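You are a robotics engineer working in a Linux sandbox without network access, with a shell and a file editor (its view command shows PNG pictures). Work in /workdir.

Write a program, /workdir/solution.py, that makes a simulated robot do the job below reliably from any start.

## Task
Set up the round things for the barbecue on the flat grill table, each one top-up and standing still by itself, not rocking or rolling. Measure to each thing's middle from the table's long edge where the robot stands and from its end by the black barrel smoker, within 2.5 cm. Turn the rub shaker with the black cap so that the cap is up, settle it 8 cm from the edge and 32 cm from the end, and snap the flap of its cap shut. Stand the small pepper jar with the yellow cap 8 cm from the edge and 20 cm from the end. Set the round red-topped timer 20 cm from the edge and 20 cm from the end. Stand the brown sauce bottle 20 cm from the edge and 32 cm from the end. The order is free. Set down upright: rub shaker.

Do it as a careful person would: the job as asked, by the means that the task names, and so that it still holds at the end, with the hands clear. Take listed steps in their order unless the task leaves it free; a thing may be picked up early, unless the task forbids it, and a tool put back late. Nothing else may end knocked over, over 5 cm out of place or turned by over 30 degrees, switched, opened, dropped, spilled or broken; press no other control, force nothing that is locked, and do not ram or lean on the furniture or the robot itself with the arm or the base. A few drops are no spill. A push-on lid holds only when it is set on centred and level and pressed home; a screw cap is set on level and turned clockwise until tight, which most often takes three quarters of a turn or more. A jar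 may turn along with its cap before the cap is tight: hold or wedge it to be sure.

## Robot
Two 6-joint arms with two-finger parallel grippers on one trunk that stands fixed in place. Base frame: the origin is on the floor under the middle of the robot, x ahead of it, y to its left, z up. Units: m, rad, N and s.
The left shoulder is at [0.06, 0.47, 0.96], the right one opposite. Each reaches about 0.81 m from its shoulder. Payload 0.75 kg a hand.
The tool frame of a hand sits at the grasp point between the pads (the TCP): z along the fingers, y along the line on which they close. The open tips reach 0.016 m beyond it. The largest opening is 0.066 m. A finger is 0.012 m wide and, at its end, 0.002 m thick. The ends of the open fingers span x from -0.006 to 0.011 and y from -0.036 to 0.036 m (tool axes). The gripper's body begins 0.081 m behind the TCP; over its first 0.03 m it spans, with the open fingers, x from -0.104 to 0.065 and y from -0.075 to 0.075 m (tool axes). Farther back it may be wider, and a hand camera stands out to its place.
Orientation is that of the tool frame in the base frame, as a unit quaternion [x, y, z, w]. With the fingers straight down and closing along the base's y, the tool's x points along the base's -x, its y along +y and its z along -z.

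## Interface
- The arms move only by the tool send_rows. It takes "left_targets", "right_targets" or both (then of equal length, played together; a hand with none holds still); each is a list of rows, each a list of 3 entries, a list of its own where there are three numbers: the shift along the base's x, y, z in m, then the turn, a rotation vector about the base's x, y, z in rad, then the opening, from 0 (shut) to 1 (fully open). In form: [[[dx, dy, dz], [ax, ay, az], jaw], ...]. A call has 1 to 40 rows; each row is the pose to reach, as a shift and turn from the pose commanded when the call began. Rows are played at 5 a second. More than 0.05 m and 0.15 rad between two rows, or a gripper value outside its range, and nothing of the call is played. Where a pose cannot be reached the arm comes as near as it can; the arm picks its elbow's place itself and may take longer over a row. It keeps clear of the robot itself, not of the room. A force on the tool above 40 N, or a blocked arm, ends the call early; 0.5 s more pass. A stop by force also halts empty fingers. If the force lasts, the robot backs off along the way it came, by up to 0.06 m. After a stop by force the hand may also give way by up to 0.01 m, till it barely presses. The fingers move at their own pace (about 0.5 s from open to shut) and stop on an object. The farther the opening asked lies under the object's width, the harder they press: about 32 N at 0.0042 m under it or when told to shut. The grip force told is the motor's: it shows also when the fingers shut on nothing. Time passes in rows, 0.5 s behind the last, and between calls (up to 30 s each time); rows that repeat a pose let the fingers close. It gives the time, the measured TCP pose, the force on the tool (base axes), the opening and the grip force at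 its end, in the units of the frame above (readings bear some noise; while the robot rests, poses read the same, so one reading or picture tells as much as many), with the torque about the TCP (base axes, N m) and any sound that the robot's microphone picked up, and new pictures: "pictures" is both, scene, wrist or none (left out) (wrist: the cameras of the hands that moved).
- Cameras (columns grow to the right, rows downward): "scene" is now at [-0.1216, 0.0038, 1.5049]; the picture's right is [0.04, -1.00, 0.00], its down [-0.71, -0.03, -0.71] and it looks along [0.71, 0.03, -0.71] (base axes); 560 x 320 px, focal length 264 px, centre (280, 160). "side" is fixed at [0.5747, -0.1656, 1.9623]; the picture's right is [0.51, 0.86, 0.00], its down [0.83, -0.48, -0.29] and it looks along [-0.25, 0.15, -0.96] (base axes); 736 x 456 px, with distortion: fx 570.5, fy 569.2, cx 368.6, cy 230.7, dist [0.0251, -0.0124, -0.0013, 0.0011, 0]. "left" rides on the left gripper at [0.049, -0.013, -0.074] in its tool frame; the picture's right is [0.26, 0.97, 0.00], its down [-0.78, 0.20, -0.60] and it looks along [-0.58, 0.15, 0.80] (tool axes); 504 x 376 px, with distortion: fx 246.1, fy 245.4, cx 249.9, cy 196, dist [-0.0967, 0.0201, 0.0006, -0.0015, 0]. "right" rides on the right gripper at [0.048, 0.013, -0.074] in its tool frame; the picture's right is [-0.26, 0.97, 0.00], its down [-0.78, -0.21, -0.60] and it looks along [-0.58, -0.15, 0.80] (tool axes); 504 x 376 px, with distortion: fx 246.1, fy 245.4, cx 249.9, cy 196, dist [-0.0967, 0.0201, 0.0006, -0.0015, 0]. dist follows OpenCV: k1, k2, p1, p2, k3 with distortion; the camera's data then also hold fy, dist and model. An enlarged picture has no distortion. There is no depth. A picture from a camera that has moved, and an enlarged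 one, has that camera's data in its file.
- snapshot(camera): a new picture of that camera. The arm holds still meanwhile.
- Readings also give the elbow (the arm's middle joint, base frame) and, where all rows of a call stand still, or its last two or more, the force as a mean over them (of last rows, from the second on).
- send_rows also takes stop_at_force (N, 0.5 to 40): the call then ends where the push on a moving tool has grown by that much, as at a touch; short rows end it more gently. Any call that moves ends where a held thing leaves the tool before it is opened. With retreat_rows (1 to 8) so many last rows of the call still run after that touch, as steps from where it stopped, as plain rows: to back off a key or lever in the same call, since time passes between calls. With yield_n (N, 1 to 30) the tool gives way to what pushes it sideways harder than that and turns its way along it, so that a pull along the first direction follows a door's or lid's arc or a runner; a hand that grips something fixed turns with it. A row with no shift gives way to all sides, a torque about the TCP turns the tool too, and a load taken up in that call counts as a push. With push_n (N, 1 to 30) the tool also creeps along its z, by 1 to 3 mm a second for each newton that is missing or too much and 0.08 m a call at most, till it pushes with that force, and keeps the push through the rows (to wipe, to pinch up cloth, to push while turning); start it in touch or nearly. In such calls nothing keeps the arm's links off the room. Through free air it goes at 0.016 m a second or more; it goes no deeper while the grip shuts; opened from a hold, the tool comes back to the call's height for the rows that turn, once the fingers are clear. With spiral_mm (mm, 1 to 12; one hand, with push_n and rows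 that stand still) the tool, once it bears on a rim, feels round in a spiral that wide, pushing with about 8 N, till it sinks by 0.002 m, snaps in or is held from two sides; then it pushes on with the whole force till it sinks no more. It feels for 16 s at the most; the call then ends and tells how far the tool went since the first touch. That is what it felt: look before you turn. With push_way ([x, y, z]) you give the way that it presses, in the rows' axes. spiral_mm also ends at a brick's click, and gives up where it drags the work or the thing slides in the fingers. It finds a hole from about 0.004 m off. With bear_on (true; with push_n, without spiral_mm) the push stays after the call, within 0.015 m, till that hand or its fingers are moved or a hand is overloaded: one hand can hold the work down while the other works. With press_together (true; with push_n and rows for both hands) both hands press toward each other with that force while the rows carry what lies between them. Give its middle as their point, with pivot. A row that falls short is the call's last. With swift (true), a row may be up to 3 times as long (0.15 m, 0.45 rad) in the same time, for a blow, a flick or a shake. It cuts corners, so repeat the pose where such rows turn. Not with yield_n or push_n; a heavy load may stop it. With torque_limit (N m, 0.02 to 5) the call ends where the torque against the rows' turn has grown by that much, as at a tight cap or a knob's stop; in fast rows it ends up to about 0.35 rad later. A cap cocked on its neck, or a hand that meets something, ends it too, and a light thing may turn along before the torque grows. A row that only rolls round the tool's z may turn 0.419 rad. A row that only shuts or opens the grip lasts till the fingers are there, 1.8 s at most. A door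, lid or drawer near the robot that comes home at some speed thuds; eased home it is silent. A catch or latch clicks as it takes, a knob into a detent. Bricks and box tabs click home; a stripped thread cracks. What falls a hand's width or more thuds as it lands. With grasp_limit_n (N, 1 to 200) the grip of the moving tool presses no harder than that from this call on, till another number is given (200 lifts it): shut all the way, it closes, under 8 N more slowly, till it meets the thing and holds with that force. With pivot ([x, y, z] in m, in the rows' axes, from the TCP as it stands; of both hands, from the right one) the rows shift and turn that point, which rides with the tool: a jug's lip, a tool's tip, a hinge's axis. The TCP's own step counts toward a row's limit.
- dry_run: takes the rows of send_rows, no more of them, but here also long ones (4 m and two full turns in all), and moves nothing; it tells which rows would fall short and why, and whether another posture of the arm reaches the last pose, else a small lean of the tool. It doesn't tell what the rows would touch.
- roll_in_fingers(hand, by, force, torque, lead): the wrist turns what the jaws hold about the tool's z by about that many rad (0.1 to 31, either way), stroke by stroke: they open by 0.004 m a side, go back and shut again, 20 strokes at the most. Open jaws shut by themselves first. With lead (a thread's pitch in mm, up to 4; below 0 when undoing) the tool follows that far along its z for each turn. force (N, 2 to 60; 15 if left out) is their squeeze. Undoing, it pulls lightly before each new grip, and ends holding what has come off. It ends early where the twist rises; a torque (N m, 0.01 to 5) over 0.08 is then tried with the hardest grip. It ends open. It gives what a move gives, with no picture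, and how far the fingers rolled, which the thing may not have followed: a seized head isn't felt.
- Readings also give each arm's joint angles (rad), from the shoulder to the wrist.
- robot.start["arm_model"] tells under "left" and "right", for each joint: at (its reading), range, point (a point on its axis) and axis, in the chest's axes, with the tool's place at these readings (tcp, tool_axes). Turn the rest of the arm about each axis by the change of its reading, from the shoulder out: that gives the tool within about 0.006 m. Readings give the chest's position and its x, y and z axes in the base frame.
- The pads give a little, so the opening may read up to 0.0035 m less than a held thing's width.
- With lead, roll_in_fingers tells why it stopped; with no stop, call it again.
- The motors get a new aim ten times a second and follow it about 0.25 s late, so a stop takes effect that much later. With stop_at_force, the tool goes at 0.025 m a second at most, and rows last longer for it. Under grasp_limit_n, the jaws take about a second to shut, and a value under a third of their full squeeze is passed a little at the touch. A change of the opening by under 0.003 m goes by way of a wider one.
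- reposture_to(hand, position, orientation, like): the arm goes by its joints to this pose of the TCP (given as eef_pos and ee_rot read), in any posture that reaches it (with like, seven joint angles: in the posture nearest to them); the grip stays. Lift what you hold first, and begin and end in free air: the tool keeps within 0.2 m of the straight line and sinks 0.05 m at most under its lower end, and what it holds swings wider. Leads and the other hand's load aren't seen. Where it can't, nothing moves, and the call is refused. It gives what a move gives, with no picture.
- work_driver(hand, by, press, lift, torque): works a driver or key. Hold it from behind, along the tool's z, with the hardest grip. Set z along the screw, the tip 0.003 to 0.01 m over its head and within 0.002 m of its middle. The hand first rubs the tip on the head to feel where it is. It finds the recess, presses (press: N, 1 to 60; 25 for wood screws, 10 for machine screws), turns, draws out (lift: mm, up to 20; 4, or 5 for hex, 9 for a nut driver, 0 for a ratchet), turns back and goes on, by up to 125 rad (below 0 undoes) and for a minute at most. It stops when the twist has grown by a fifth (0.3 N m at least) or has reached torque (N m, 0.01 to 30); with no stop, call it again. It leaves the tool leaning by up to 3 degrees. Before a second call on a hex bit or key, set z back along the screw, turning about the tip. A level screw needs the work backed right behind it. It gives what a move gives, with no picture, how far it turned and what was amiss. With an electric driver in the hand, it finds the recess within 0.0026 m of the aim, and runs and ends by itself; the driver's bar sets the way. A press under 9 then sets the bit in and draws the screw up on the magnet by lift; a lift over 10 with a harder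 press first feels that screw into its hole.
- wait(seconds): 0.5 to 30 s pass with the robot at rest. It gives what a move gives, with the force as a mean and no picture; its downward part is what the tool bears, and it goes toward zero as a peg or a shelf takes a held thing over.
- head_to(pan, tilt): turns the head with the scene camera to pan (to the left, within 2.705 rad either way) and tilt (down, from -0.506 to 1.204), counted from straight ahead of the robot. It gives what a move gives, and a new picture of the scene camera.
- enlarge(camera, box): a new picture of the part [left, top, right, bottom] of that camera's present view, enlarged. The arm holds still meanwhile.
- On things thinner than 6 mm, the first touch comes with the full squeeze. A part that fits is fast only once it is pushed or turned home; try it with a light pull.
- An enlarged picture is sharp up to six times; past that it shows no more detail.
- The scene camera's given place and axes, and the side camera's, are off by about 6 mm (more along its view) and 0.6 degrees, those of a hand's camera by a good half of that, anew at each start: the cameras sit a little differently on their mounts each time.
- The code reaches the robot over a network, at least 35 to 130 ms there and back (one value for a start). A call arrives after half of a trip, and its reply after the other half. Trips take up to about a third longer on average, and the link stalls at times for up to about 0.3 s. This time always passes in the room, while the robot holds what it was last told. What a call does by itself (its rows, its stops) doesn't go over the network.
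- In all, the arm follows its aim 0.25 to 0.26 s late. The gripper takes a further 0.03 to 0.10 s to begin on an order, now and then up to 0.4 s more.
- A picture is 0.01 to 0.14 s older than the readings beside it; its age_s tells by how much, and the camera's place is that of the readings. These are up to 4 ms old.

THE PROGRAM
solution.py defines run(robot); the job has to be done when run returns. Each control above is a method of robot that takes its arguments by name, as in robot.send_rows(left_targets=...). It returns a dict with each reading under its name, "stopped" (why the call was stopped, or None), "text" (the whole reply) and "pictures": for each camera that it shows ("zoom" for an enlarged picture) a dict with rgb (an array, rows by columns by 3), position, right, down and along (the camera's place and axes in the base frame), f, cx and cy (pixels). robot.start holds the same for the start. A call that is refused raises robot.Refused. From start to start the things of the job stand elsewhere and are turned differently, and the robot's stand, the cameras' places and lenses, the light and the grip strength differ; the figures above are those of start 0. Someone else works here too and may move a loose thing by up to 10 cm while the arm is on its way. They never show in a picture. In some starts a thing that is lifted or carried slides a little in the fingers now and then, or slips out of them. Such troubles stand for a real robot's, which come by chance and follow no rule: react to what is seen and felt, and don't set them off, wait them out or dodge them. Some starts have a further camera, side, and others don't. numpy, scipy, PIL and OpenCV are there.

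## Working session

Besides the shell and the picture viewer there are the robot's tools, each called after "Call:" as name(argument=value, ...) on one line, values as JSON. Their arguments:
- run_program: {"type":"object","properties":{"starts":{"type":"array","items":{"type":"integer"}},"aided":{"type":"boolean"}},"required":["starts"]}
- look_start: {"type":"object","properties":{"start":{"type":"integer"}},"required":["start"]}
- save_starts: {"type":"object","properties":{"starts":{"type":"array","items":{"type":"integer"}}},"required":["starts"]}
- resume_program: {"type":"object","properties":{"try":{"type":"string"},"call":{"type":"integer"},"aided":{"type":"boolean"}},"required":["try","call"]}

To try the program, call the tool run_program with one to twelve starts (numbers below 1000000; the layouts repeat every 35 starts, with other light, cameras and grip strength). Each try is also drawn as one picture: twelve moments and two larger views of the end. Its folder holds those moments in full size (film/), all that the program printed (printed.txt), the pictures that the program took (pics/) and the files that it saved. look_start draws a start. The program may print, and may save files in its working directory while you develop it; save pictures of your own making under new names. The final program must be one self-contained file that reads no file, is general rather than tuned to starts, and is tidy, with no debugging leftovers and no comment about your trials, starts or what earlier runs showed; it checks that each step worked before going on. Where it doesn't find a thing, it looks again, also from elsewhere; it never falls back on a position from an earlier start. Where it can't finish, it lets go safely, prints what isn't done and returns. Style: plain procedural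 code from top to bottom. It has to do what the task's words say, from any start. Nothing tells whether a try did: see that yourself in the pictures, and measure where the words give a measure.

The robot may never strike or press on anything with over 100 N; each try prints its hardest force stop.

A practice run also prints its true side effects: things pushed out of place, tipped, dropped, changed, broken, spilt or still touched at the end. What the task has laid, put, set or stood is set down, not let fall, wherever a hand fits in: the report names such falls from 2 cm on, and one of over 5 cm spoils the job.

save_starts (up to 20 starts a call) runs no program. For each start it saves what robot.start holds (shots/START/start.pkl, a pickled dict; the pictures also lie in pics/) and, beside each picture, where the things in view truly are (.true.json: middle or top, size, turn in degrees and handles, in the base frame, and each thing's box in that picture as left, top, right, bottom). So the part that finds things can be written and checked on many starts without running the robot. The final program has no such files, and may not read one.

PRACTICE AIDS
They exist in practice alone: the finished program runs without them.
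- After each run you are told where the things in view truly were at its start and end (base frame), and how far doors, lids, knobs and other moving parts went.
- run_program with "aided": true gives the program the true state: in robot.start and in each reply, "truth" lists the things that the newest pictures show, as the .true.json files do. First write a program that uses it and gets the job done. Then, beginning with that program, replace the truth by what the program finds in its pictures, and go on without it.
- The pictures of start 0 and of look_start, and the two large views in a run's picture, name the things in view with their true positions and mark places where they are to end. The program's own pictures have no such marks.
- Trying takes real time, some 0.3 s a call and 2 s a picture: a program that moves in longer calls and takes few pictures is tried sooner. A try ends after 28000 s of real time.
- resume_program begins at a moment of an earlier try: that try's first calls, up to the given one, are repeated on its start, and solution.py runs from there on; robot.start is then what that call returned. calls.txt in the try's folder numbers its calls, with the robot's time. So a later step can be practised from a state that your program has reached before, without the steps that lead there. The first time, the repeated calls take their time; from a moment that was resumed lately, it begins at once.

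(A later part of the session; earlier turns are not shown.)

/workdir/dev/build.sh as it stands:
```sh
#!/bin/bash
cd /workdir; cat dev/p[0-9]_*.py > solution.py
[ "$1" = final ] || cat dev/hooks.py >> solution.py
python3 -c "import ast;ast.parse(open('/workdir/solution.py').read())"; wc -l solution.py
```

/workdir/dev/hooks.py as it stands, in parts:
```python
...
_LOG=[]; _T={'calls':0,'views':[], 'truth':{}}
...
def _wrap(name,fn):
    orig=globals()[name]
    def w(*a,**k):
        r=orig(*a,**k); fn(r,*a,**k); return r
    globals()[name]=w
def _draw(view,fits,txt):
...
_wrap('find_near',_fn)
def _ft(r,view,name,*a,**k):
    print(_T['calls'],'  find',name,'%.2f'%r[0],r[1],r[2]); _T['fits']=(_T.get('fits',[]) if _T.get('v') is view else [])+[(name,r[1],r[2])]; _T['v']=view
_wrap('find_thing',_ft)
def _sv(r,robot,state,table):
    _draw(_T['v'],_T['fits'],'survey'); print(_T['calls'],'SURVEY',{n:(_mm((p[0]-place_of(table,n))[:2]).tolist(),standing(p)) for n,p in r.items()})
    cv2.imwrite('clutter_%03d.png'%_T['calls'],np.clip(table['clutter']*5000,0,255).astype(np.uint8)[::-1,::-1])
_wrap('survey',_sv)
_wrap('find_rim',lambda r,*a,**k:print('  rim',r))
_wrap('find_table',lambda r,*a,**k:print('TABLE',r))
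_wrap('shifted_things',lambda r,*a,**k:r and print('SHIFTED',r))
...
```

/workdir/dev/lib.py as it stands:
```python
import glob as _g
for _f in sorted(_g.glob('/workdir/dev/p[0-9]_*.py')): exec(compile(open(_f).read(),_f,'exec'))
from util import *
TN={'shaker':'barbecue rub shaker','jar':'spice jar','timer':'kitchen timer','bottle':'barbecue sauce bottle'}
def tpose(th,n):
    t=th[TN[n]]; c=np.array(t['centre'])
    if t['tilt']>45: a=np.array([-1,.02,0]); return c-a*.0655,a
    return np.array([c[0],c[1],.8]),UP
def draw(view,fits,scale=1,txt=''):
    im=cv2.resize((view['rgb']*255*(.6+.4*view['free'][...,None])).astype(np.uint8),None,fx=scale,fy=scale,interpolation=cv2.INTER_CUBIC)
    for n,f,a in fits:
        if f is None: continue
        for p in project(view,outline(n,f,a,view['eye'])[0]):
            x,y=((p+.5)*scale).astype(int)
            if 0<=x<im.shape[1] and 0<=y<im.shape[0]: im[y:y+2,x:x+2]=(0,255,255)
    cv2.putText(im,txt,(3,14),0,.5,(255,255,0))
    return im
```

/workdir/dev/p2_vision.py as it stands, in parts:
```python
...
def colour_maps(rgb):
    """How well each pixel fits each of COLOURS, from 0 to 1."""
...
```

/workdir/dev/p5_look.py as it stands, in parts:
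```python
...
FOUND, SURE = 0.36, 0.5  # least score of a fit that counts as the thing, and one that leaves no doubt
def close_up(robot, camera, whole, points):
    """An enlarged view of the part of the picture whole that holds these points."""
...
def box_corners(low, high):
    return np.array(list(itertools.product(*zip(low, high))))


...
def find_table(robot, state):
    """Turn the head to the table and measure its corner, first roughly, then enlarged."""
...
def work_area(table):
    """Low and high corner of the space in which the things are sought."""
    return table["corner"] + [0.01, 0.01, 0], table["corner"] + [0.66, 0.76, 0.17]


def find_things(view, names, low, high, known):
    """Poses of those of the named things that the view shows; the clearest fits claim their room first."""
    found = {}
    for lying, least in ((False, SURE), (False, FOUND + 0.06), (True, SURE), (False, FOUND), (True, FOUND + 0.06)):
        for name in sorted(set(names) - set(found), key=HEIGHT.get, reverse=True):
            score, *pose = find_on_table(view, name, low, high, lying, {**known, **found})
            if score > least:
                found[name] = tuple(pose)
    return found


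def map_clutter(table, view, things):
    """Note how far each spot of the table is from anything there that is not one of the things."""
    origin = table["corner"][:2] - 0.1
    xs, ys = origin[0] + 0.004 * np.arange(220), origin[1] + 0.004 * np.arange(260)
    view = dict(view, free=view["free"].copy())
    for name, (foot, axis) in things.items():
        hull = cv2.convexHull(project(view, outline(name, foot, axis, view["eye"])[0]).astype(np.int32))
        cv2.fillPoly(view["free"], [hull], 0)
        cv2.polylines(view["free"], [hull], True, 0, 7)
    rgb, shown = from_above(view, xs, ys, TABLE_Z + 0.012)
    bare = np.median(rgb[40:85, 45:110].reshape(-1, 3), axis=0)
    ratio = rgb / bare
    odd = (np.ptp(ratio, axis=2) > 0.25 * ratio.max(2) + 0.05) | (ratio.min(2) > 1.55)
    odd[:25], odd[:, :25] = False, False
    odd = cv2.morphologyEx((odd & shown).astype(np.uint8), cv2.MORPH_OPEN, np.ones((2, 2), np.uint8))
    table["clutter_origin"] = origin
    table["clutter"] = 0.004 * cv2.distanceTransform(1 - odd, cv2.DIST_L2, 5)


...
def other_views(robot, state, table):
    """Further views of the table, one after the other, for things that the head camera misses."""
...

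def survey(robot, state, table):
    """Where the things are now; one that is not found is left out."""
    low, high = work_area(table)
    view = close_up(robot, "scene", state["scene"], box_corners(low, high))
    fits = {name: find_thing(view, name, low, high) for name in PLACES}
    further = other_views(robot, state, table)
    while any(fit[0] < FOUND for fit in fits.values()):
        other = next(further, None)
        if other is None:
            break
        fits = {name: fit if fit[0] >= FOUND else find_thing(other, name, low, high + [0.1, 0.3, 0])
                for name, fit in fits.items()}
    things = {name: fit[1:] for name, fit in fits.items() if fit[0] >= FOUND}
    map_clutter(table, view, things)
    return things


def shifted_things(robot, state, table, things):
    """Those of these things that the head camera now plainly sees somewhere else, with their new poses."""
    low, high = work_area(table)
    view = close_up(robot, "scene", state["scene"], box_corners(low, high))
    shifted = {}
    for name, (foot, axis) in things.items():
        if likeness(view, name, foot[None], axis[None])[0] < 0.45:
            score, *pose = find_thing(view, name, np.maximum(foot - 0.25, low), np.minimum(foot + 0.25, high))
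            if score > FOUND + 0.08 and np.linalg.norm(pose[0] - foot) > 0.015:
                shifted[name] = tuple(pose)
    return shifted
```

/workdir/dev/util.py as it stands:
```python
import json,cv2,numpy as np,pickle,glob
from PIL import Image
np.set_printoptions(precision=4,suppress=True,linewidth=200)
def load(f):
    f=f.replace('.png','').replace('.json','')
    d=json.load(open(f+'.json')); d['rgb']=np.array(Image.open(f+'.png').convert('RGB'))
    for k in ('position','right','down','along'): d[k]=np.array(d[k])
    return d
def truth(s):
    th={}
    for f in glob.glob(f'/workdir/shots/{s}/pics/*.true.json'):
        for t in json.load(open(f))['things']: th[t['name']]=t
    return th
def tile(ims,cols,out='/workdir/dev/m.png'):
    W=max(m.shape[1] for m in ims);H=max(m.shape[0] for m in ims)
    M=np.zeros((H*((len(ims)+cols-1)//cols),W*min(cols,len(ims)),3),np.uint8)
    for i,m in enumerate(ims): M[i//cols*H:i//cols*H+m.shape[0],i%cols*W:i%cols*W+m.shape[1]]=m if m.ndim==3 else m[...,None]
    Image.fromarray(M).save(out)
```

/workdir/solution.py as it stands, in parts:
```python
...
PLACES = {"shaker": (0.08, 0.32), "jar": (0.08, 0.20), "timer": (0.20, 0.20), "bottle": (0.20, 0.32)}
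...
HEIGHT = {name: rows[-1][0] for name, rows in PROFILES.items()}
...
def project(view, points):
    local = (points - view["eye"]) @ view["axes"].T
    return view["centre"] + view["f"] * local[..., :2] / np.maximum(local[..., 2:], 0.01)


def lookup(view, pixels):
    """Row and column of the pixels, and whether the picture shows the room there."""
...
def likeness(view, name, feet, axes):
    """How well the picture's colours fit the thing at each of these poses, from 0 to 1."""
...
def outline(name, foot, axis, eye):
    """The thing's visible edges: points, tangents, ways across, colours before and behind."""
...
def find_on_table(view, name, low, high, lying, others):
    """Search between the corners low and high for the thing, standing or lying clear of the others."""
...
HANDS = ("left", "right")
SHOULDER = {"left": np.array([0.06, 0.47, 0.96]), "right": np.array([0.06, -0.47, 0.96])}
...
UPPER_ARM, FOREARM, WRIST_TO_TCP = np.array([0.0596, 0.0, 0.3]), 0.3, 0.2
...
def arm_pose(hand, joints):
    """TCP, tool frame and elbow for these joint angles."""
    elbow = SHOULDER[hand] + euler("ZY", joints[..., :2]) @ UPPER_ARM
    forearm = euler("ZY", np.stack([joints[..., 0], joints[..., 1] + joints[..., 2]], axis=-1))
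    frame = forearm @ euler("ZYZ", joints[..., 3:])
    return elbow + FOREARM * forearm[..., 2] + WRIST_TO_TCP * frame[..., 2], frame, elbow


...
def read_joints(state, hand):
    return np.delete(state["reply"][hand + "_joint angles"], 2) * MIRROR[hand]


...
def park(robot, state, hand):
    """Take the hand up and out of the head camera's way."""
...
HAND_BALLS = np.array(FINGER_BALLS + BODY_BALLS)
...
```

Call:
run_program(starts=[2,4,7,8,9,12,13,20,22,24])

```text
start 2: the program crashed; ended at 0 s after 0 calls; force stops 0; side effects: none; picture: runs/006_start2/film.png
truly, at the start (base frame, m): barbecue rub shaker middle [0.366, 0.144, 0.834], turned -89.0 degrees; grill table front top [0.33, 0.435, 0.8], turned -90.0 degrees; shaker flap middle [0.284, 0.143, 0.84], turned to 62.0 degrees (shut 0.0, open 130.0); spice jar middle [0.583, -0.108, 0.85], turned 6.0 degrees; kitchen timer middle [0.495, -0.093, 0.817], turned -131.0 degrees; barbecue sauce bottle middle [0.587, 0.068, 0.893], turned -151.0 degrees; dial middle [0.495, -0.093, 0.848], turned to 0.0 degrees (shut 0.0, open 355.0); lid middle [0.583, -0.108, 0.894], turned 6.0 degrees; sauce flip lid middle [0.587, 0.068, 0.991], turned to -0.0 degrees (shut 0.0, open 150.0)
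truly, at the end (base frame, m): barbecue rub shaker middle [0.366, 0.144, 0.834], turned -89.0 degrees; grill table front top [0.33, 0.435, 0.8], turned -90.0 degrees; shaker flap middle [0.284, 0.143, 0.84], turned to 62.0 degrees (shut 0.0, open 130.0); spice jar middle [0.583, -0.108, 0.85], turned 6.0 degrees; kitchen timer middle [0.495, -0.093, 0.817], turned -131.0 degrees; barbecue sauce bottle middle [0.587, 0.068, 0.893], turned -151.0 degrees; dial middle [0.495, -0.093, 0.848], turned to 0.0 degrees (shut 0.0, open 355.0); lid middle [0.583, -0.108, 0.894], turned 6.0 degrees; sauce flip lid middle [0.587, 0.068, 0.991], turned to -0.0 degrees (shut 0.0, open 150.0)
truly, parts that move: shaker flap turns from 0 (shut) to 130 (open) degrees: 62 at the start, 62 to 62 on the way, 62 at the end; dial turns from 0 (shut) to 355 (open) degrees: 0 at the start, 0 to 0 on the way, 0 at the end; sauce flip lid turns from 0 (shut) to 150 (open) degrees: -0 at the start, -0 to -0 on the way, -0 at the end
Traceback (most recent call last):
  File "solution.py", line 1036, in <module>
    _wrap('find_thing',_ft)
    ~~~~~^^^^^^^^^^^^^^^^^^
  File "solution.py", line 1016, in _wrap
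    orig=globals()[name]
         ~~~~~~~~~^^^^^^
KeyError: 'find_thing'

start 4: the program crashed; ended at 0 s after 0 calls; force stops 0; side effects: none; picture: runs/006_start4/film.png
truly, at the start (base frame, m): barbecue rub shaker middle [0.366, 0.144, 0.834], turned -89.0 degrees; grill table front top [0.33, 0.435, 0.8], turned -90.0 degrees; shaker flap middle [0.284, 0.143, 0.84], turned to 62.0 degrees (shut 0.0, open 130.0); spice jar middle [0.478, -0.098, 0.85], turned -5.0 degrees; kitchen timer middle [0.55, 0.011, 0.817], turned 31.0 degrees; barbecue sauce bottle middle [0.646, 0.066, 0.893], turned 8.0 degrees; lid middle [0.478, -0.098, 0.894], turned -5.0 degrees
truly, at the end (base frame, m): barbecue rub shaker middle [0.366, 0.144, 0.834], turned -89.0 degrees; grill table front top [0.33, 0.435, 0.8], turned -90.0 degrees; shaker flap middle [0.284, 0.143, 0.84], turned to 62.0 degrees (shut 0.0, open 130.0); spice jar middle [0.478, -0.098, 0.85], turned -5.0 degrees; kitchen timer middle [0.55, 0.011, 0.817], turned 31.0 degrees; barbecue sauce bottle middle [0.646, 0.066, 0.893], turned 8.0 degrees; lid middle [0.478, -0.098, 0.894], turned -5.0 degrees
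truly, parts that move: shaker flap turns from 0 (shut) to 130 (open) degrees: 62 at the start, 62 to 62 on the way, 62 at the end
Traceback (most recent call last):
  File "solution.py", line 1036, in <module>
    _wrap('find_thing',_ft)
    ~~~~~^^^^^^^^^^^^^^^^^^
  File "solution.py", line 1016, in _wrap
    orig=globals()[name]
         ~~~~~~~~~^^^^^^
KeyError: 'find_thing'

start 7: the program crashed; ended at 0 s after 0 calls; force stops 0; side effects: none; picture: runs/006_start7/film.png
truly, at the start (base frame, m): barbecue rub shaker middle [0.366, 0.144, 0.834], turned -89.0 degrees; grill table front top [0.33, 0.435, 0.8], turned -90.0 degrees; shaker flap middle [0.284, 0.143, 0.84], turned to 62.0 degrees (shut 0.0, open 130.0); spice jar middle [0.58, -0.126, 0.85], turned -83.0 degrees; kitchen timer middle [0.464, -0.078, 0.817], turned -110.0 degrees; barbecue sauce bottle middle [0.58, 0.047, 0.893], turned 174.0 degrees; dial middle [0.464, -0.078, 0.848], turned to 0.0 degrees (shut 0.0, open 355.0); sauce flip lid middle [0.58, 0.047, 0.991], turned to -0.0 degrees (shut 0.0, open 150.0); lid middle [0.58, -0.126, 0.894], turned -83.0 degrees
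truly, at the end (base frame, m): barbecue rub shaker middle [0.366, 0.144, 0.834], turned -89.0 degrees; grill table front top [0.33, 0.435, 0.8], turned -90.0 degrees; shaker flap middle [0.284, 0.143, 0.84], turned to 62.0 degrees (shut 0.0, open 130.0); spice jar middle [0.58, -0.126, 0.85], turned -83.0 degrees; kitchen timer middle [0.464, -0.078, 0.817], turned -110.0 degrees; barbecue sauce bottle middle [0.58, 0.047, 0.893], turned 174.0 degrees; dial middle [0.464, -0.078, 0.848], turned to 0.0 degrees (shut 0.0, open 355.0); sauce flip lid middle [0.58, 0.047, 0.991], turned to -0.0 degrees (shut 0.0, open 150.0); lid middle [0.58, -0.126, 0.894], turned -83.0 degrees
truly, parts that move: shaker flap turns from 0 (shut) to 130 (open) degrees: 62 at the start, 62 to 62 on the way, 62 at the end; dial turns from 0 (shut) to 355 (open) degrees: 0 at the start, 0 to 0 on the way, 0 at the end; sauce flip lid turns from 0 (shut) to 150 (open) degrees: -0 at the start, -0 to -0 on the way, -0 at the end
Traceback (most recent call last):
  File "solution.py", line 1036, in <module>
    _wrap('find_thing',_ft)
    ~~~~~^^^^^^^^^^^^^^^^^^
  File "solution.py", line 1016, in _wrap
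    orig=globals()[name]
         ~~~~~~~~~^^^^^^
KeyError: 'find_thing'

start 8: the program crashed; ended at 0 s after 0 calls; force stops 0; side effects: none; picture: runs/006_start8/film.png
truly, at the start (base frame, m): barbecue rub shaker middle [0.416, 0.294, 0.834], turned -89.0 degrees; grill table front top [0.38, 0.585, 0.8], turned -90.0 degrees; shaker flap middle [0.334, 0.293, 0.84], turned to 62.0 degrees (shut 0.0, open 130.0); spice jar middle [0.547, 0.072, 0.85], turned 124.0 degrees; kitchen timer middle [0.616, 0.158, 0.817], turned 149.0 degrees; barbecue sauce bottle middle [0.743, 0.218, 0.893], turned 75.0 degrees; black sifter cap middle [0.357, 0.296, 0.834], turned -89.0 degrees; dinner plate middle [0.41, 0.26, 0.812], turned -90.0 degrees; lid middle [0.547, 0.072, 0.894], turned 124.0 degrees
truly, at the end (base frame, m): barbecue rub shaker middle [0.416, 0.294, 0.834], turned -89.0 degrees; grill table front top [0.38, 0.585, 0.8], turned -90.0 degrees; shaker flap middle [0.334, 0.293, 0.84], turned to 62.0 degrees (shut 0.0, open 130.0); spice jar middle [0.547, 0.072, 0.85], turned 124.0 degrees; kitchen timer middle [0.616, 0.158, 0.817], turned 149.0 degrees; barbecue sauce bottle middle [0.743, 0.218, 0.893], turned 75.0 degrees; black sifter cap middle [0.357, 0.296, 0.834], turned -89.0 degrees; dinner plate middle [0.41, 0.26, 0.812], turned -90.0 degrees; lid middle [0.547, 0.072, 0.894], turned 124.0 degrees
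truly, parts that move: shaker flap turns from 0 (shut) to 130 (open) degrees: 62 at the start, 62 to 62 on the way, 62 at the end
Traceback (most recent call last):
  File "solution.py", line 1036, in <module>
    _wrap('find_thing',_ft)
    ~~~~~^^^^^^^^^^^^^^^^^^
  File "solution.py", line 1016, in _wrap
    orig=globals()[name]
         ~~~~~~~~~^^^^^^
KeyError: 'find_thing'

start 9: the program crashed; ended at 0 s after 0 calls; force stops 0; side effects: none; picture: runs/006_start9/film.png
truly, at the start (base frame, m): barbecue rub shaker middle [0.366, 0.144, 0.834], turned -89.0 degrees; grill table front top [0.33, 0.435, 0.8], turned -90.0 degrees; shaker flap middle [0.284, 0.143, 0.84], turned to 62.0 degrees (shut 0.0, open 130.0); spice jar middle [0.59, -0.13, 0.85], turned -90.0 degrees; kitchen timer middle [0.571, -0.046, 0.817], turned -72.0 degrees; barbecue sauce bottle middle [0.668, 0.075, 0.893], turned -90.0 degrees
truly, at the end (base frame, m): barbecue rub shaker middle [0.366, 0.144, 0.834], turned -89.0 degrees; grill table front top [0.33, 0.435, 0.8], turned -90.0 degrees; shaker flap middle [0.284, 0.143, 0.84], turned to 62.0 degrees (shut 0.0, open 130.0); spice jar middle [0.59, -0.13, 0.85], turned -90.0 degrees; kitchen timer middle [0.571, -0.046, 0.817], turned -72.0 degrees; barbecue sauce bottle middle [0.668, 0.075, 0.893], turned -90.0 degrees
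truly, parts that move: shaker flap turns from 0 (shut) to 130 (open) degrees: 62 at the start, 62 to 62 on the way, 62 at the end
Traceback (most recent call last):
  File "solution.py", line 1036, in <module>
    _wrap('find_thing',_ft)
    ~~~~~^^^^^^^^^^^^^^^^^^
  File "solution.py", line 1016, in _wrap
    orig=globals()[name]
         ~~~~~~~~~^^^^^^
KeyError: 'find_thing'

start 12: the program crashed; ended at 0 s after 0 calls; force stops 0; side effects: none; picture: runs/006_start12/film.png
truly, at the start (base frame, m): barbecue rub shaker middle [0.416, 0.294, 0.834], turned -89.0 degrees; grill table front top [0.38, 0.585, 0.8], turned -90.0 degrees; shaker flap middle [0.334, 0.293, 0.84], turned to 62.0 degrees (shut 0.0, open 130.0); spice jar middle [0.628, 0.123, 0.85], turned -157.0 degrees; kitchen timer middle [0.515, 0.054, 0.817], turned 179.0 degrees; barbecue sauce bottle middle [0.734, 0.22, 0.893], turned -27.0 degrees; black sifter cap middle [0.357, 0.296, 0.834], turned -89.0 degrees; dinner plate middle [0.41, 0.26, 0.812], turned -90.0 degrees
truly, at the end (base frame, m): barbecue rub shaker middle [0.416, 0.294, 0.834], turned -89.0 degrees; grill table front top [0.38, 0.585, 0.8], turned -90.0 degrees; shaker flap middle [0.334, 0.293, 0.84], turned to 62.0 degrees (shut 0.0, open 130.0); spice jar middle [0.628, 0.123, 0.85], turned -157.0 degrees; kitchen timer middle [0.515, 0.054, 0.817], turned 179.0 degrees; barbecue sauce bottle middle [0.734, 0.22, 0.893], turned -27.0 degrees; black sifter cap middle [0.357, 0.296, 0.834], turned -89.0 degrees; dinner plate middle [0.41, 0.26, 0.812], turned -90.0 degrees
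truly, parts that move: shaker flap turns from 0 (shut) to 130 (open) degrees: 62 at the start, 62 to 62 on the way, 62 at the end
Traceback (most recent call last):
  File "solution.py", line 1036, in <module>
    _wrap('find_thing',_ft)
    ~~~~~^^^^^^^^^^^^^^^^^^
  File "solution.py", line 1016, in _wrap
    orig=globals()[name]
         ~~~~~~~~~^^^^^^
KeyError: 'find_thing'

start 13: the program crashed; ended at 0 s after 0 calls; force stops 0; side effects: none; picture: runs/006_start13/film.png
truly, at the start (base frame, m): barbecue rub shaker middle [0.366, 0.144, 0.834], turned -89.0 degrees; grill table front top [0.33, 0.435, 0.8], turned -90.0 degrees; shaker flap middle [0.284, 0.143, 0.84], turned to 62.0 degrees (shut 0.0, open 130.0); spice jar middle [0.586, -0.054, 0.85], turned -139.0 degrees; kitchen timer middle [0.472, -0.091, 0.817], turned 78.0 degrees; barbecue sauce bottle middle [0.654, 0.08, 0.893], turned -138.0 degrees; dial middle [0.472, -0.091, 0.848], turned to 0.0 degrees (shut 0.0, open 355.0); lid middle [0.586, -0.054, 0.894], turned -139.0 degrees
truly, at the end (base frame, m): barbecue rub shaker middle [0.366, 0.144, 0.834], turned -89.0 degrees; grill table front top [0.33, 0.435, 0.8], turned -90.0 degrees; shaker flap middle [0.284, 0.143, 0.84], turned to 62.0 degrees (shut 0.0, open 130.0); spice jar middle [0.586, -0.054, 0.85], turned -139.0 degrees; kitchen timer middle [0.472, -0.091, 0.817], turned 78.0 degrees; barbecue sauce bottle middle [0.654, 0.08, 0.893], turned -138.0 degrees; dial middle [0.472, -0.091, 0.848], turned to 0.0 degrees (shut 0.0, open 355.0); lid middle [0.586, -0.054, 0.894], turned -139.0 degrees
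truly, parts that move: shaker flap turns from 0 (shut) to 130 (open) degrees: 62 at the start, 62 to 62 on the way, 62 at the end; dial turns from 0 (shut) to 355 (open) degrees: 0 at the start, 0 to 0 on the way, 0 at the end
Traceback (most recent call last):
  File "solution.py", line 1036, in <module>
    _wrap('find_thing',_ft)
    ~~~~~^^^^^^^^^^^^^^^^^^
  File "solution.py", line 1016, in _wrap
    orig=globals()[name]
         ~~~~~~~~~^^^^^^
KeyError: 'find_thing'

start 20: the program crashed; ended at 0 s after 0 calls; force stops 0; side effects: none; picture: runs/006_start20/film.png
truly, at the start (base frame, m): barbecue rub shaker middle [0.366, 0.044, 0.834], turned -89.0 degrees; grill table front top [0.33, 0.335, 0.8], turned -90.0 degrees; shaker flap middle [0.284, 0.043, 0.84], turned to 62.0 degrees (shut 0.0, open 130.0); spice jar middle [0.59, -0.23, 0.85], turned -90.0 degrees; kitchen timer middle [0.548, -0.138, 0.817], turned -70.0 degrees; barbecue sauce bottle middle [0.65, -0.066, 0.893], turned -102.0 degrees; lid middle [0.59, -0.23, 0.894], turned -90.0 degrees
truly, at the end (base frame, m): barbecue rub shaker middle [0.366, 0.044, 0.834], turned -89.0 degrees; grill table front top [0.33, 0.335, 0.8], turned -90.0 degrees; shaker flap middle [0.284, 0.043, 0.84], turned to 62.0 degrees (shut 0.0, open 130.0); spice jar middle [0.59, -0.23, 0.85], turned -90.0 degrees; kitchen timer middle [0.548, -0.138, 0.817], turned -70.0 degrees; barbecue sauce bottle middle [0.65, -0.066, 0.893], turned -102.0 degrees; lid middle [0.59, -0.23, 0.894], turned -90.0 degrees
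truly, parts that move: shaker flap turns from 0 (shut) to 130 (open) degrees: 62 at the start, 62 to 62 on the way, 62 at the end
Traceback (most recent call last):
  File "solution.py", line 1036, in <module>
    _wrap('find_thing',_ft)
    ~~~~~^^^^^^^^^^^^^^^^^^
  File "solution.py", line 1016, in _wrap
    orig=globals()[name]
         ~~~~~~~~~^^^^^^
KeyError: 'find_thing'

start 22: the program crashed; ended at 0 s after 0 calls; force stops 0; side effects: none; picture: runs/006_start22/film.png
truly, at the start (base frame, m): barbecue rub shaker middle [0.416, 0.294, 0.834], turned -89.0 degrees; grill table front top [0.38, 0.585, 0.8], turned -90.0 degrees; shaker flap middle [0.334, 0.293, 0.84], turned to 62.0 degrees (shut 0.0, open 130.0); spice jar middle [0.516, 0.057, 0.85], turned 60.0 degrees; kitchen timer middle [0.613, 0.189, 0.817], turned -103.0 degrees; barbecue sauce bottle middle [0.756, 0.194, 0.893], turned -148.0 degrees; black sifter cap middle [0.357, 0.296, 0.834], turned -89.0 degrees; lid middle [0.516, 0.057, 0.894], turned 60.0 degrees; dinner plate middle [0.41, 0.26, 0.812], turned -90.0 degrees
truly, at the end (base frame, m): barbecue rub shaker middle [0.416, 0.294, 0.834], turned -89.0 degrees; grill table front top [0.38, 0.585, 0.8], turned -90.0 degrees; shaker flap middle [0.334, 0.293, 0.84], turned to 62.0 degrees (shut 0.0, open 130.0); spice jar middle [0.516, 0.057, 0.85], turned 60.0 degrees; kitchen timer middle [0.613, 0.189, 0.817], turned -103.0 degrees; barbecue sauce bottle middle [0.756, 0.194, 0.893], turned -148.0 degrees; black sifter cap middle [0.357, 0.296, 0.834], turned -89.0 degrees; lid middle [0.516, 0.057, 0.894], turned 60.0 degrees; dinner plate middle [0.41, 0.26, 0.812], turned -90.0 degrees
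truly, parts that move: shaker flap turns from 0 (shut) to 130 (open) degrees: 62 at the start, 62 to 62 on the way, 62 at the end
Traceback (most recent call last):
  File "solution.py", line 1036, in <module>
    _wrap('find_thing',_ft)
    ~~~~~^^^^^^^^^^^^^^^^^^
  File "solution.py", line 1016, in _wrap
    orig=globals()[name]
         ~~~~~~~~~^^^^^^
KeyError: 'find_thing'

start 24: the program crashed; ended at 0 s after 0 calls; force stops 0; side effects: none; picture: runs/006_start24/film.png
truly, at the start (base frame, m): barbecue rub shaker middle [0.366, 0.144, 0.834], turned -89.0 degrees; grill table front top [0.33, 0.435, 0.8], turned -90.0 degrees; shaker flap middle [0.284, 0.143, 0.84], turned to 62.0 degrees (shut 0.0, open 130.0); spice jar middle [0.546, -0.085, 0.85], turned 88.0 degrees; kitchen timer middle [0.477, -0.091, 0.817], turned 179.0 degrees; barbecue sauce bottle middle [0.573, 0.008, 0.893], turned -133.0 degrees; sauce flip lid middle [0.573, 0.008, 0.991], turned to -0.0 degrees (shut 0.0, open 150.0); dial middle [0.477, -0.091, 0.848], turned to 0.0 degrees (shut 0.0, open 355.0); lid middle [0.546, -0.085, 0.894], turned 88.0 degrees
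truly, at the end (base frame, m): barbecue rub shaker middle [0.366, 0.144, 0.834], turned -89.0 degrees; grill table front top [0.33, 0.435, 0.8], turned -90.0 degrees; shaker flap middle [0.284, 0.143, 0.84], turned to 62.0 degrees (shut 0.0, open 130.0); spice jar middle [0.546, -0.085, 0.85], turned 88.0 degrees; kitchen timer middle [0.477, -0.091, 0.817], turned 179.0 degrees; barbecue sauce bottle middle [0.573, 0.008, 0.893], turned -133.0 degrees; sauce flip lid middle [0.573, 0.008, 0.991], turned to -0.0 degrees (shut 0.0, open 150.0); dial middle [0.477, -0.091, 0.848], turned to 0.0 degrees (shut 0.0, open 355.0); lid middle [0.546, -0.085, 0.894], turned 88.0 degrees
truly, parts that move: shaker flap turns from 0 (shut) to 130 (open) degrees: 62 at the start, 62 to 62 on the way, 62 at the end; sauce flip lid turns from 0 (shut) to 150 (open) degrees: -0 at the start, -0 to -0 on the way, -0 at the end; dial turns from 0 (shut) to 355 (open) degrees: 0 at the start, 0 to 0 on the way, 0 at the end
Traceback (most recent call last):
  File "solution.py", line 1036, in <module>
    _wrap('find_thing',_ft)
    ~~~~~^^^^^^^^^^^^^^^^^^
  File "solution.py", line 1016, in _wrap
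    orig=globals()[name]
         ~~~~~~~~~^^^^^^
KeyError: 'find_thing'
```

```bash
cd /workdir; cat > dev/ed.py <<'E'
def sub(f,a,b):
    f='/workdir/dev/'+f; s=open(f).read(); assert s.count(a)==1,(f,a,s.count(a)); open(f,'w').write(s.replace(a,b))
def between(f,a,b,new):
    f='/workdir/dev/'+f; s=open(f).read(); i=s.index(a); j=s.index(b,i+1) if b else len(s); open(f,'w').write(s[:i]+new+s[j:])
E
cat > dev/check.py <<'E'
import ast,builtins,runpy,symtable
src=open('/workdir/solution.py').read(); g=runpy.run_path('/workdir/solution.py')
def walk(t):
    for s in t.get_symbols():
        if s.is_global() and s.is_referenced() and s.get_name() not in g and not hasattr(builtins,s.get_name()): print('UNDEFINED',t.get_name(),s.get_name())
    for c in t.get_children(): walk(c)
walk(symtable.symtable(src,'s','exec'))
tree=ast.parse(src); defs={}
for n in tree.body:
    if isinstance(n,ast.FunctionDef): defs.setdefault(n.name,n)
used={n.id for n in ast.walk(tree) if isinstance(n,ast.Name) and isinstance(n.ctx,ast.Load)}
for k in g:
    if k not in used and not k.startswith('_') and k!='run': print('unused',k)
for n in ast.walk(tree):
    if isinstance(n,ast.Call) and isinstance(n.func,ast.Name) and n.func.id in defs and not any(isinstance(a,ast.Starred) for a in n.args):
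        a=defs[n.func.id].args; k=len(n.args)+sum(1 for w in n.keywords if w.arg in [x.arg for x in a.args])
        if not a.vararg and not len(a.args)-len(a.defaults)<=k<=len(a.args): print('ARGS',n.func.id,n.lineno)
E
sed -i 's#^python3 -c.*#python3 dev/check.py; wc -l solution.py#' dev/build.sh
cd dev; python3 - <<'E'
from ed import *
between('p5_look.py','def find_things(','def map_clutter','''def table_view(robot, state, table):
    """The head camera's enlarged view of the work area, with the arms marked as hiding it."""
    view = close_up(robot, "scene", state["scene"], box_corners(*work_area(table)))
    for hand in HANDS:
        tcp, frame, elbow = arm_pose(hand, read_joints(state, hand))
        wrist = tcp - WRIST_TO_TCP * frame[:, 2]
        points = np.vstack([tcp + HAND_BALLS[:, :3] @ frame.T, np.linspace(wrist, elbow, 8),
                            np.linspace(elbow, SHOULDER[hand], 8)])
        for point, radius in zip(points, np.append(HAND_BALLS[:, 3] + 0.008, [0.045] * 16)):
            depth = (point - view["eye"]) @ view["axes"][2]
            if depth > 0.1:
                cv2.circle(view["free"], project(view, point).astype(int).tolist(), int(view["f"] * radius / depth), 0, -1)
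    return view


def find_things(view, names, low, high, known):
    """Poses of those of the named things that the view shows; the clearest fits claim their room first."""
    found = {}
    for least in (SURE, FOUND):
        for name in sorted(set(names) - set(found), key=lambda name: (name == "shaker", -HEIGHT[name])):
            fit = find_on_table(view, name, low, high, False, {**known, **found})
            if fit[0] < SURE + 0.05:
                score, *pose = find_on_table(view, name, low, high, True, {**known, **found})
                fit = max(fit, (score - 0.05, *pose), key=lambda fit: fit[0])
            if fit[0] > least:
                found[name] = fit[1:]
    return found


''')
between('p5_look.py','def survey(',None,'''def survey(robot, state, table):
    """Where the things are now; one that is not found is left out."""
    low, high = work_area(table)
    view = table_view(robot, state, table)
    things = find_things(view, PLACES, low, high, {})
    further = other_views(robot, state, table)
    while len(things) < len(PLACES) and (other := next(further, None)):
        things.update(find_things(other, set(PLACES) - set(things), low, high + [0.1, 0.3, 0], things))
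    map_clutter(table, view, things)
    return things


def shifted_things(robot, state, table, things):
    """Those of these things that the head camera now plainly sees somewhere else, with their new poses."""
    view = table_view(robot, state, table)
    shifted = {}
    for name, (foot, axis) in things.items():
        in_sight = lookup(view, project(view, outline(name, foot, axis, view["eye"])[0]))[2].mean() > 0.7
        if in_sight and likeness(view, name, foot[None], axis[None])[0] < 0.45:
            others = {other: pose for other, pose in things.items() if other != name}
            pose = find_things(view, [name], foot - 0.2, foot + 0.2, others).get(name)
            if pose and np.linalg.norm(pose[0] - foot) > 0.015:
                shifted[name] = pose
    return shifted


''')
between('hooks.py','def _ft(','def _sv(','''def _ft(r,view,name,low,high,lying,*a,**k):
    _T.setdefault('sc',[]).append('%s%s %.2f'%(name,'~'*lying,r[0]))
_wrap('find_on_table',_ft)
def _fs(r,view,*a,**k):
    print(_T['calls'],'  find',*_T.pop('sc',[])); _draw(view,[(n,*p) for n,p in r.items()],'find')
    _LOG.append(('find',{k:((v*255).astype(np.uint8) if k=='rgb' else v) for k,v in view.items() if k!='colours'},a,r,dict(_T['truth'])))
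_wrap('find_things',_fs)
''')
sub('hooks.py',"_draw(_T['v'],_T['fits'],'survey'); ","")
sub('hooks.py',"_wrap('find_rim',lambda r,*a,**k:print('  rim',r))\n","")
E
cd ..; dev/build.sh;  cat >> solution.py <<'E'

def run(robot):
    state = {"reply": robot.start, "jaw": {hand: 1.0 for hand in HANDS},
             "lead": {hand: np.zeros(6) for hand in HANDS}, "mounts": {hand: [] for hand in HANDS}}
    import io,contextlib
    with contextlib.redirect_stdout(io.StringIO()):
        for hand in HANDS:
            park(robot, state, hand)
        table = find_table(robot, state)
        view = table_view(robot, state, table)
    view.pop('colours')
    _pickle.dump((table,view,{k:v for k,v in state['reply'].items() if k!='pictures'}),open('survey.pkl','wb'))
E
python3 dev/check.py
```

```text
UNDEFINED top name
UNDEFINED top rows
UNDEFINED top side
UNDEFINED top x
UNDEFINED top y
UNDEFINED top z
UNDEFINED top r
1094 solution.py
UNDEFINED top name
UNDEFINED top rows
UNDEFINED top side
UNDEFINED top x
UNDEFINED top y
UNDEFINED top z
UNDEFINED top r
```

Call:
run_program(starts=[2])

```text
start 2: the program ran to its end; ended at 7 s after 5 calls; force stops 0; side effects: none; picture: runs/007_start2/film.png
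truly, at the start (base frame, m): barbecue rub shaker middle [0.366, 0.144, 0.834], turned -89.0 degrees; grill table front top [0.33, 0.435, 0.8], turned -90.0 degrees; shaker flap middle [0.284, 0.143, 0.84], turned to 62.0 degrees (shut 0.0, open 130.0); spice jar middle [0.583, -0.108, 0.85], turned 6.0 degrees; kitchen timer middle [0.495, -0.093, 0.817], turned -131.0 degrees; barbecue sauce bottle middle [0.587, 0.068, 0.893], turned -151.0 degrees; dial middle [0.495, -0.093, 0.848], turned to 0.0 degrees (shut 0.0, open 355.0); lid middle [0.583, -0.108, 0.894], turned 6.0 degrees; sauce flip lid middle [0.587, 0.068, 0.991], turned to -0.0 degrees (shut 0.0, open 150.0)
truly, at the end (base frame, m): barbecue rub shaker middle [0.366, 0.144, 0.834], turned -89.0 degrees; grill table front top [0.33, 0.435, 0.8], turned -90.0 degrees; shaker flap middle [0.284, 0.143, 0.84], turned to 62.0 degrees (shut 0.0, open 130.0); spice jar middle [0.583, -0.108, 0.85], turned 6.0 degrees; kitchen timer middle [0.495, -0.093, 0.817], turned -131.0 degrees; barbecue sauce bottle middle [0.587, 0.068, 0.893], turned -151.0 degrees
truly, parts that move: shaker flap turns from 0 (shut) to 130 (open) degrees: 62 at the start, 62 to 62 on the way, 62 at the end; dial turns from 0 (shut) to 355 (open) degrees: 0 at the start, 0 to 0 on the way, 0 at the end; sauce flip lid turns from 0 (shut) to 150 (open) degrees: -0 at the start, -0 to -0 on the way, -0 at the end
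```

Call:
run_program(starts=[8,9,12,13,20,22])

```text
start 8: the program ran to its end; ended at 5 s after 4 calls; force stops 0; side effects: none; picture: runs/008_start8/film.png
truly, at the start (base frame, m): barbecue rub shaker middle [0.416, 0.294, 0.834], turned -89.0 degrees; grill table front top [0.38, 0.585, 0.8], turned -90.0 degrees; shaker flap middle [0.334, 0.293, 0.84], turned to 62.0 degrees (shut 0.0, open 130.0); spice jar middle [0.547, 0.072, 0.85], turned 124.0 degrees; kitchen timer middle [0.616, 0.158, 0.817], turned 149.0 degrees; barbecue sauce bottle middle [0.743, 0.218, 0.893], turned 75.0 degrees; black sifter cap middle [0.357, 0.296, 0.834], turned -89.0 degrees; dinner plate middle [0.41, 0.26, 0.812], turned -90.0 degrees; lid middle [0.547, 0.072, 0.894], turned 124.0 degrees
truly, at the end (base frame, m): barbecue rub shaker middle [0.416, 0.294, 0.834], turned -89.0 degrees; grill table front top [0.38, 0.585, 0.8], turned -90.0 degrees; shaker flap middle [0.334, 0.293, 0.84], turned to 62.0 degrees (shut 0.0, open 130.0); spice jar middle [0.547, 0.072, 0.85], turned 124.0 degrees; kitchen timer middle [0.616, 0.158, 0.817], turned 149.0 degrees; barbecue sauce bottle middle [0.743, 0.218, 0.893], turned 75.0 degrees; black sifter cap middle [0.357, 0.296, 0.834], turned -89.0 degrees; dinner plate middle [0.41, 0.26, 0.812], turned -90.0 degrees
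truly, parts that move: shaker flap turns from 0 (shut) to 130 (open) degrees: 62 at the start, 62 to 62 on the way, 62 at the end

start 9: the program ran to its end; ended at 7 s after 5 calls; force stops 0; side effects: none; picture: runs/008_start9/film.png
truly, at the start (base frame, m): barbecue rub shaker middle [0.366, 0.144, 0.834], turned -89.0 degrees; grill table front top [0.33, 0.435, 0.8], turned -90.0 degrees; shaker flap middle [0.284, 0.143, 0.84], turned to 62.0 degrees (shut 0.0, open 130.0); spice jar middle [0.59, -0.13, 0.85], turned -90.0 degrees; kitchen timer middle [0.571, -0.046, 0.817], turned -72.0 degrees; barbecue sauce bottle middle [0.668, 0.075, 0.893], turned -90.0 degrees
truly, at the end (base frame, m): barbecue rub shaker middle [0.366, 0.144, 0.834], turned -89.0 degrees; grill table front top [0.33, 0.435, 0.8], turned -90.0 degrees; shaker flap middle [0.284, 0.143, 0.84], turned to 62.0 degrees (shut 0.0, open 130.0); spice jar middle [0.59, -0.13, 0.85], turned -90.0 degrees; kitchen timer middle [0.571, -0.046, 0.817], turned -72.0 degrees; barbecue sauce bottle middle [0.668, 0.075, 0.893], turned -90.0 degrees
truly, parts that move: shaker flap turns from 0 (shut) to 130 (open) degrees: 62 at the start, 62 to 62 on the way, 62 at the end

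start 12: the program ran to its end; ended at 5 s after 4 calls; force stops 0; side effects: none; picture: runs/008_start12/film.png
truly, at the start (base frame, m): barbecue rub shaker middle [0.416, 0.294, 0.834], turned -89.0 degrees; grill table front top [0.38, 0.585, 0.8], turned -90.0 degrees; shaker flap middle [0.334, 0.293, 0.84], turned to 62.0 degrees (shut 0.0, open 130.0); spice jar middle [0.628, 0.123, 0.85], turned -157.0 degrees; kitchen timer middle [0.515, 0.054, 0.817], turned 179.0 degrees; barbecue sauce bottle middle [0.734, 0.22, 0.893], turned -27.0 degrees; black sifter cap middle [0.357, 0.296, 0.834], turned -89.0 degrees; dinner plate middle [0.41, 0.26, 0.812], turned -90.0 degrees
truly, at the end (base frame, m): barbecue rub shaker middle [0.416, 0.294, 0.834], turned -89.0 degrees; grill table front top [0.38, 0.585, 0.8], turned -90.0 degrees; shaker flap middle [0.334, 0.293, 0.84], turned to 62.0 degrees (shut 0.0, open 130.0); spice jar middle [0.628, 0.123, 0.85], turned -157.0 degrees; kitchen timer middle [0.515, 0.054, 0.817], turned 179.0 degrees; barbecue sauce bottle middle [0.734, 0.22, 0.893], turned -27.0 degrees; black sifter cap middle [0.357, 0.296, 0.834], turned -89.0 degrees; dinner plate middle [0.41, 0.26, 0.812], turned -90.0 degrees
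truly, parts that move: shaker flap turns from 0 (shut) to 130 (open) degrees: 62 at the start, 62 to 62 on the way, 62 at the end

start 13: the program ran to its end; ended at 7 s after 5 calls; force stops 0; side effects: none; picture: runs/008_start13/film.png
truly, at the start (base frame, m): barbecue rub shaker middle [0.366, 0.144, 0.834], turned -89.0 degrees; grill table front top [0.33, 0.435, 0.8], turned -90.0 degrees; shaker flap middle [0.284, 0.143, 0.84], turned to 62.0 degrees (shut 0.0, open 130.0); spice jar middle [0.586, -0.054, 0.85], turned -139.0 degrees; kitchen timer middle [0.472, -0.091, 0.817], turned 78.0 degrees; barbecue sauce bottle middle [0.654, 0.08, 0.893], turned -138.0 degrees; dial middle [0.472, -0.091, 0.848], turned to 0.0 degrees (shut 0.0, open 355.0); lid middle [0.586, -0.054, 0.894], turned -139.0 degrees
truly, at the end (base frame, m): barbecue rub shaker middle [0.366, 0.144, 0.834], turned -89.0 degrees; grill table front top [0.33, 0.435, 0.8], turned -90.0 degrees; shaker flap middle [0.284, 0.143, 0.84], turned to 62.0 degrees (shut 0.0, open 130.0); spice jar middle [0.586, -0.054, 0.85], turned -139.0 degrees; kitchen timer middle [0.472, -0.091, 0.817], turned 78.0 degrees; barbecue sauce bottle middle [0.654, 0.08, 0.893], turned -138.0 degrees
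truly, parts that move: shaker flap turns from 0 (shut) to 130 (open) degrees: 62 at the start, 62 to 62 on the way, 62 at the end; dial turns from 0 (shut) to 355 (open) degrees: 0 at the start, 0 to 0 on the way, 0 at the end

start 20: the program ran to its end; ended at 6 s after 5 calls; force stops 0; side effects: none; picture: runs/008_start20/film.png
truly, at the start (base frame, m): barbecue rub shaker middle [0.366, 0.044, 0.834], turned -89.0 degrees; grill table front top [0.33, 0.335, 0.8], turned -90.0 degrees; shaker flap middle [0.284, 0.043, 0.84], turned to 62.0 degrees (shut 0.0, open 130.0); spice jar middle [0.59, -0.23, 0.85], turned -90.0 degrees; kitchen timer middle [0.548, -0.138, 0.817], turned -70.0 degrees; barbecue sauce bottle middle [0.65, -0.066, 0.893], turned -102.0 degrees; lid middle [0.59, -0.23, 0.894], turned -90.0 degrees
truly, at the end (base frame, m): barbecue rub shaker middle [0.366, 0.044, 0.834], turned -89.0 degrees; grill table front top [0.33, 0.335, 0.8], turned -90.0 degrees; shaker flap middle [0.284, 0.043, 0.84], turned to 62.0 degrees (shut 0.0, open 130.0); spice jar middle [0.59, -0.23, 0.85], turned -90.0 degrees; kitchen timer middle [0.548, -0.138, 0.817], turned -70.0 degrees; barbecue sauce bottle middle [0.65, -0.066, 0.893], turned -102.0 degrees; tongs middle [0.518, -0.386, 0.815], turned -90.0 degrees; bacon wrapper middle [0.596, 0.498, 0.818], its own corners [[0.437, 0.54, 0.823], [0.479, 0.368, 0.8], [0.775, 0.465, 0.822], [0.632, 0.596, 0.87]], 99% lying open; slab of sliced bacon middle [0.604, 0.474, 0.826]
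truly, parts that move: shaker flap turns from 0 (shut) to 130 (open) degrees: 62 at the start, 62 to 62 on the way, 62 at the end

start 22: the program ran to its end; ended at 5 s after 4 calls; force stops 0; side effects: none; picture: runs/008_start22/film.png
truly, at the start (base frame, m): barbecue rub shaker middle [0.416, 0.294, 0.834], turned -89.0 degrees; grill table front top [0.38, 0.585, 0.8], turned -90.0 degrees; shaker flap middle [0.334, 0.293, 0.84], turned to 62.0 degrees (shut 0.0, open 130.0); spice jar middle [0.516, 0.057, 0.85], turned 60.0 degrees; kitchen timer middle [0.613, 0.189, 0.817], turned -103.0 degrees; barbecue sauce bottle middle [0.756, 0.194, 0.893], turned -148.0 degrees; black sifter cap middle [0.357, 0.296, 0.834], turned -89.0 degrees; lid middle [0.516, 0.057, 0.894], turned 60.0 degrees; dinner plate middle [0.41, 0.26, 0.812], turned -90.0 degrees
truly, at the end (base frame, m): barbecue rub shaker middle [0.416, 0.294, 0.834], turned -89.0 degrees; grill table front top [0.38, 0.585, 0.8], turned -90.0 degrees; shaker flap middle [0.334, 0.293, 0.84], turned to 62.0 degrees (shut 0.0, open 130.0); spice jar middle [0.516, 0.057, 0.85], turned 60.0 degrees; kitchen timer middle [0.613, 0.189, 0.817], turned -103.0 degrees; barbecue sauce bottle middle [0.756, 0.194, 0.893], turned -148.0 degrees; black sifter cap middle [0.357, 0.296, 0.834], turned -89.0 degrees; dinner plate middle [0.41, 0.26, 0.812], turned -90.0 degrees
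truly, parts that move: shaker flap turns from 0 (shut) to 130 (open) degrees: 62 at the start, 62 to 62 on the way, 62 at the end
```

```bash
cd /workdir; sed -i "s/if s.is_global()/if t.get_name()!='top' and s.is_global()/" dev/check.py; cat > dev/t5.py <<'E'
import sys,time; sys.path.insert(0,'dev')
from lib import *
import lib
sc=[]; o=lib.find_on_table
def w(v,n,lo,hi,ly,ot):
    r=o(v,n,lo,hi,ly,ot); sc.append('%s%s %.2f'%(n,'~'*ly,r[0])); return r
lib.find_on_table=w
ims=[]
for f in sorted(glob.glob('runs/*/survey.pkl')):
    s=int(f.split('start')[1].split('/')[0]); T,v,_=pickle.load(open(f,'rb')); v['colours']=colour_maps(v['rgb'])
    th=truth(s); tb=th['grill table front']['top']; c=np.array([tb[0]-.13,tb[1]-.865,.8]); t=time.time(); sc.clear()
    F=find_things(v,TN,*work_area(T),{}); e=(T['corner']-c)
    print(s,'f%.0f'%v['f'],(e[:2]*1e3).round(),'%.3f'%T['inward'][1],*[(n,((p[0]-tpose(th,n)[0]-e)[:2]*1e3).round().tolist()) for n,p in F.items()],'\n   ',*sc,'%.1fs'%(time.time()-t))
    ims.append(draw(v,[(n,*p) for n,p in F.items()],1,str(s)))
tile(ims,3)
E
python3 dev/t5.py
```

```text
2 f449 [-5.  6.] 0.001 ('bottle', [-17.0, -11.0]) ('jar', [-14.0, -6.0]) ('timer', [-8.0, -7.0]) ('shaker', [-2.0, -11.0]) 
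    bottle 0.57 jar 0.58 timer 0.66 shaker 0.18 shaker~ 0.70 2.0s
12 f473 [-1.  3.] -0.005 ('bottle', [-0.0, -7.0]) ('jar', [-1.0, -6.0]) ('timer', [1.0, -5.0]) ('shaker', [5.0, -3.0]) 
    bottle 0.62 jar 0.59 timer 0.66 shaker 0.23 shaker~ 0.69 1.9s
13 f452 [  4. -20.] 0.007 ('bottle', [-3.0, 5.0]) ('jar', [-1.0, 5.0]) ('timer', [-1.0, 5.0]) ('shaker', [-2.0, 6.0]) 
    bottle 0.65 jar 0.62 timer 0.66 shaker 0.21 shaker~ 0.72 1.9s
20 f448 [ -3. -10.] -0.002 ('bottle', [5.0, -1.0]) ('jar', [3.0, -1.0]) ('timer', [4.0, -0.0]) ('shaker', [3.0, 2.0]) 
    bottle 0.65 jar 0.62 timer 0.68 shaker 0.23 shaker~ 0.71 1.8s
22 f472 [-3.  6.] 0.007 ('bottle', [0.0, 8.0]) ('jar', [0.0, 4.0]) ('timer', [0.0, 7.0]) ('shaker', [-1.0, 8.0]) 
    bottle 0.64 jar 0.60 timer 0.65 shaker 0.39 shaker~ 0.60 1.8s
8 f476 [10.  4.] 0.004 ('bottle', [4.0, 6.0]) ('jar', [2.0, 3.0]) ('timer', [3.0, 4.0]) ('shaker', [0.0, 6.0]) 
    bottle 0.64 jar 0.61 timer 0.67 shaker 0.23 shaker~ 0.70 1.8s
9 f448 [-5. 19.] -0.011 ('bottle', [-1.0, -13.0]) ('jar', [-3.0, -10.0]) ('timer', [0.0, -11.0]) ('shaker', [9.0, -9.0]) 
    bottle 0.65 jar 0.61 timer 0.68 shaker 0.33 shaker~ 0.74 1.8s
```

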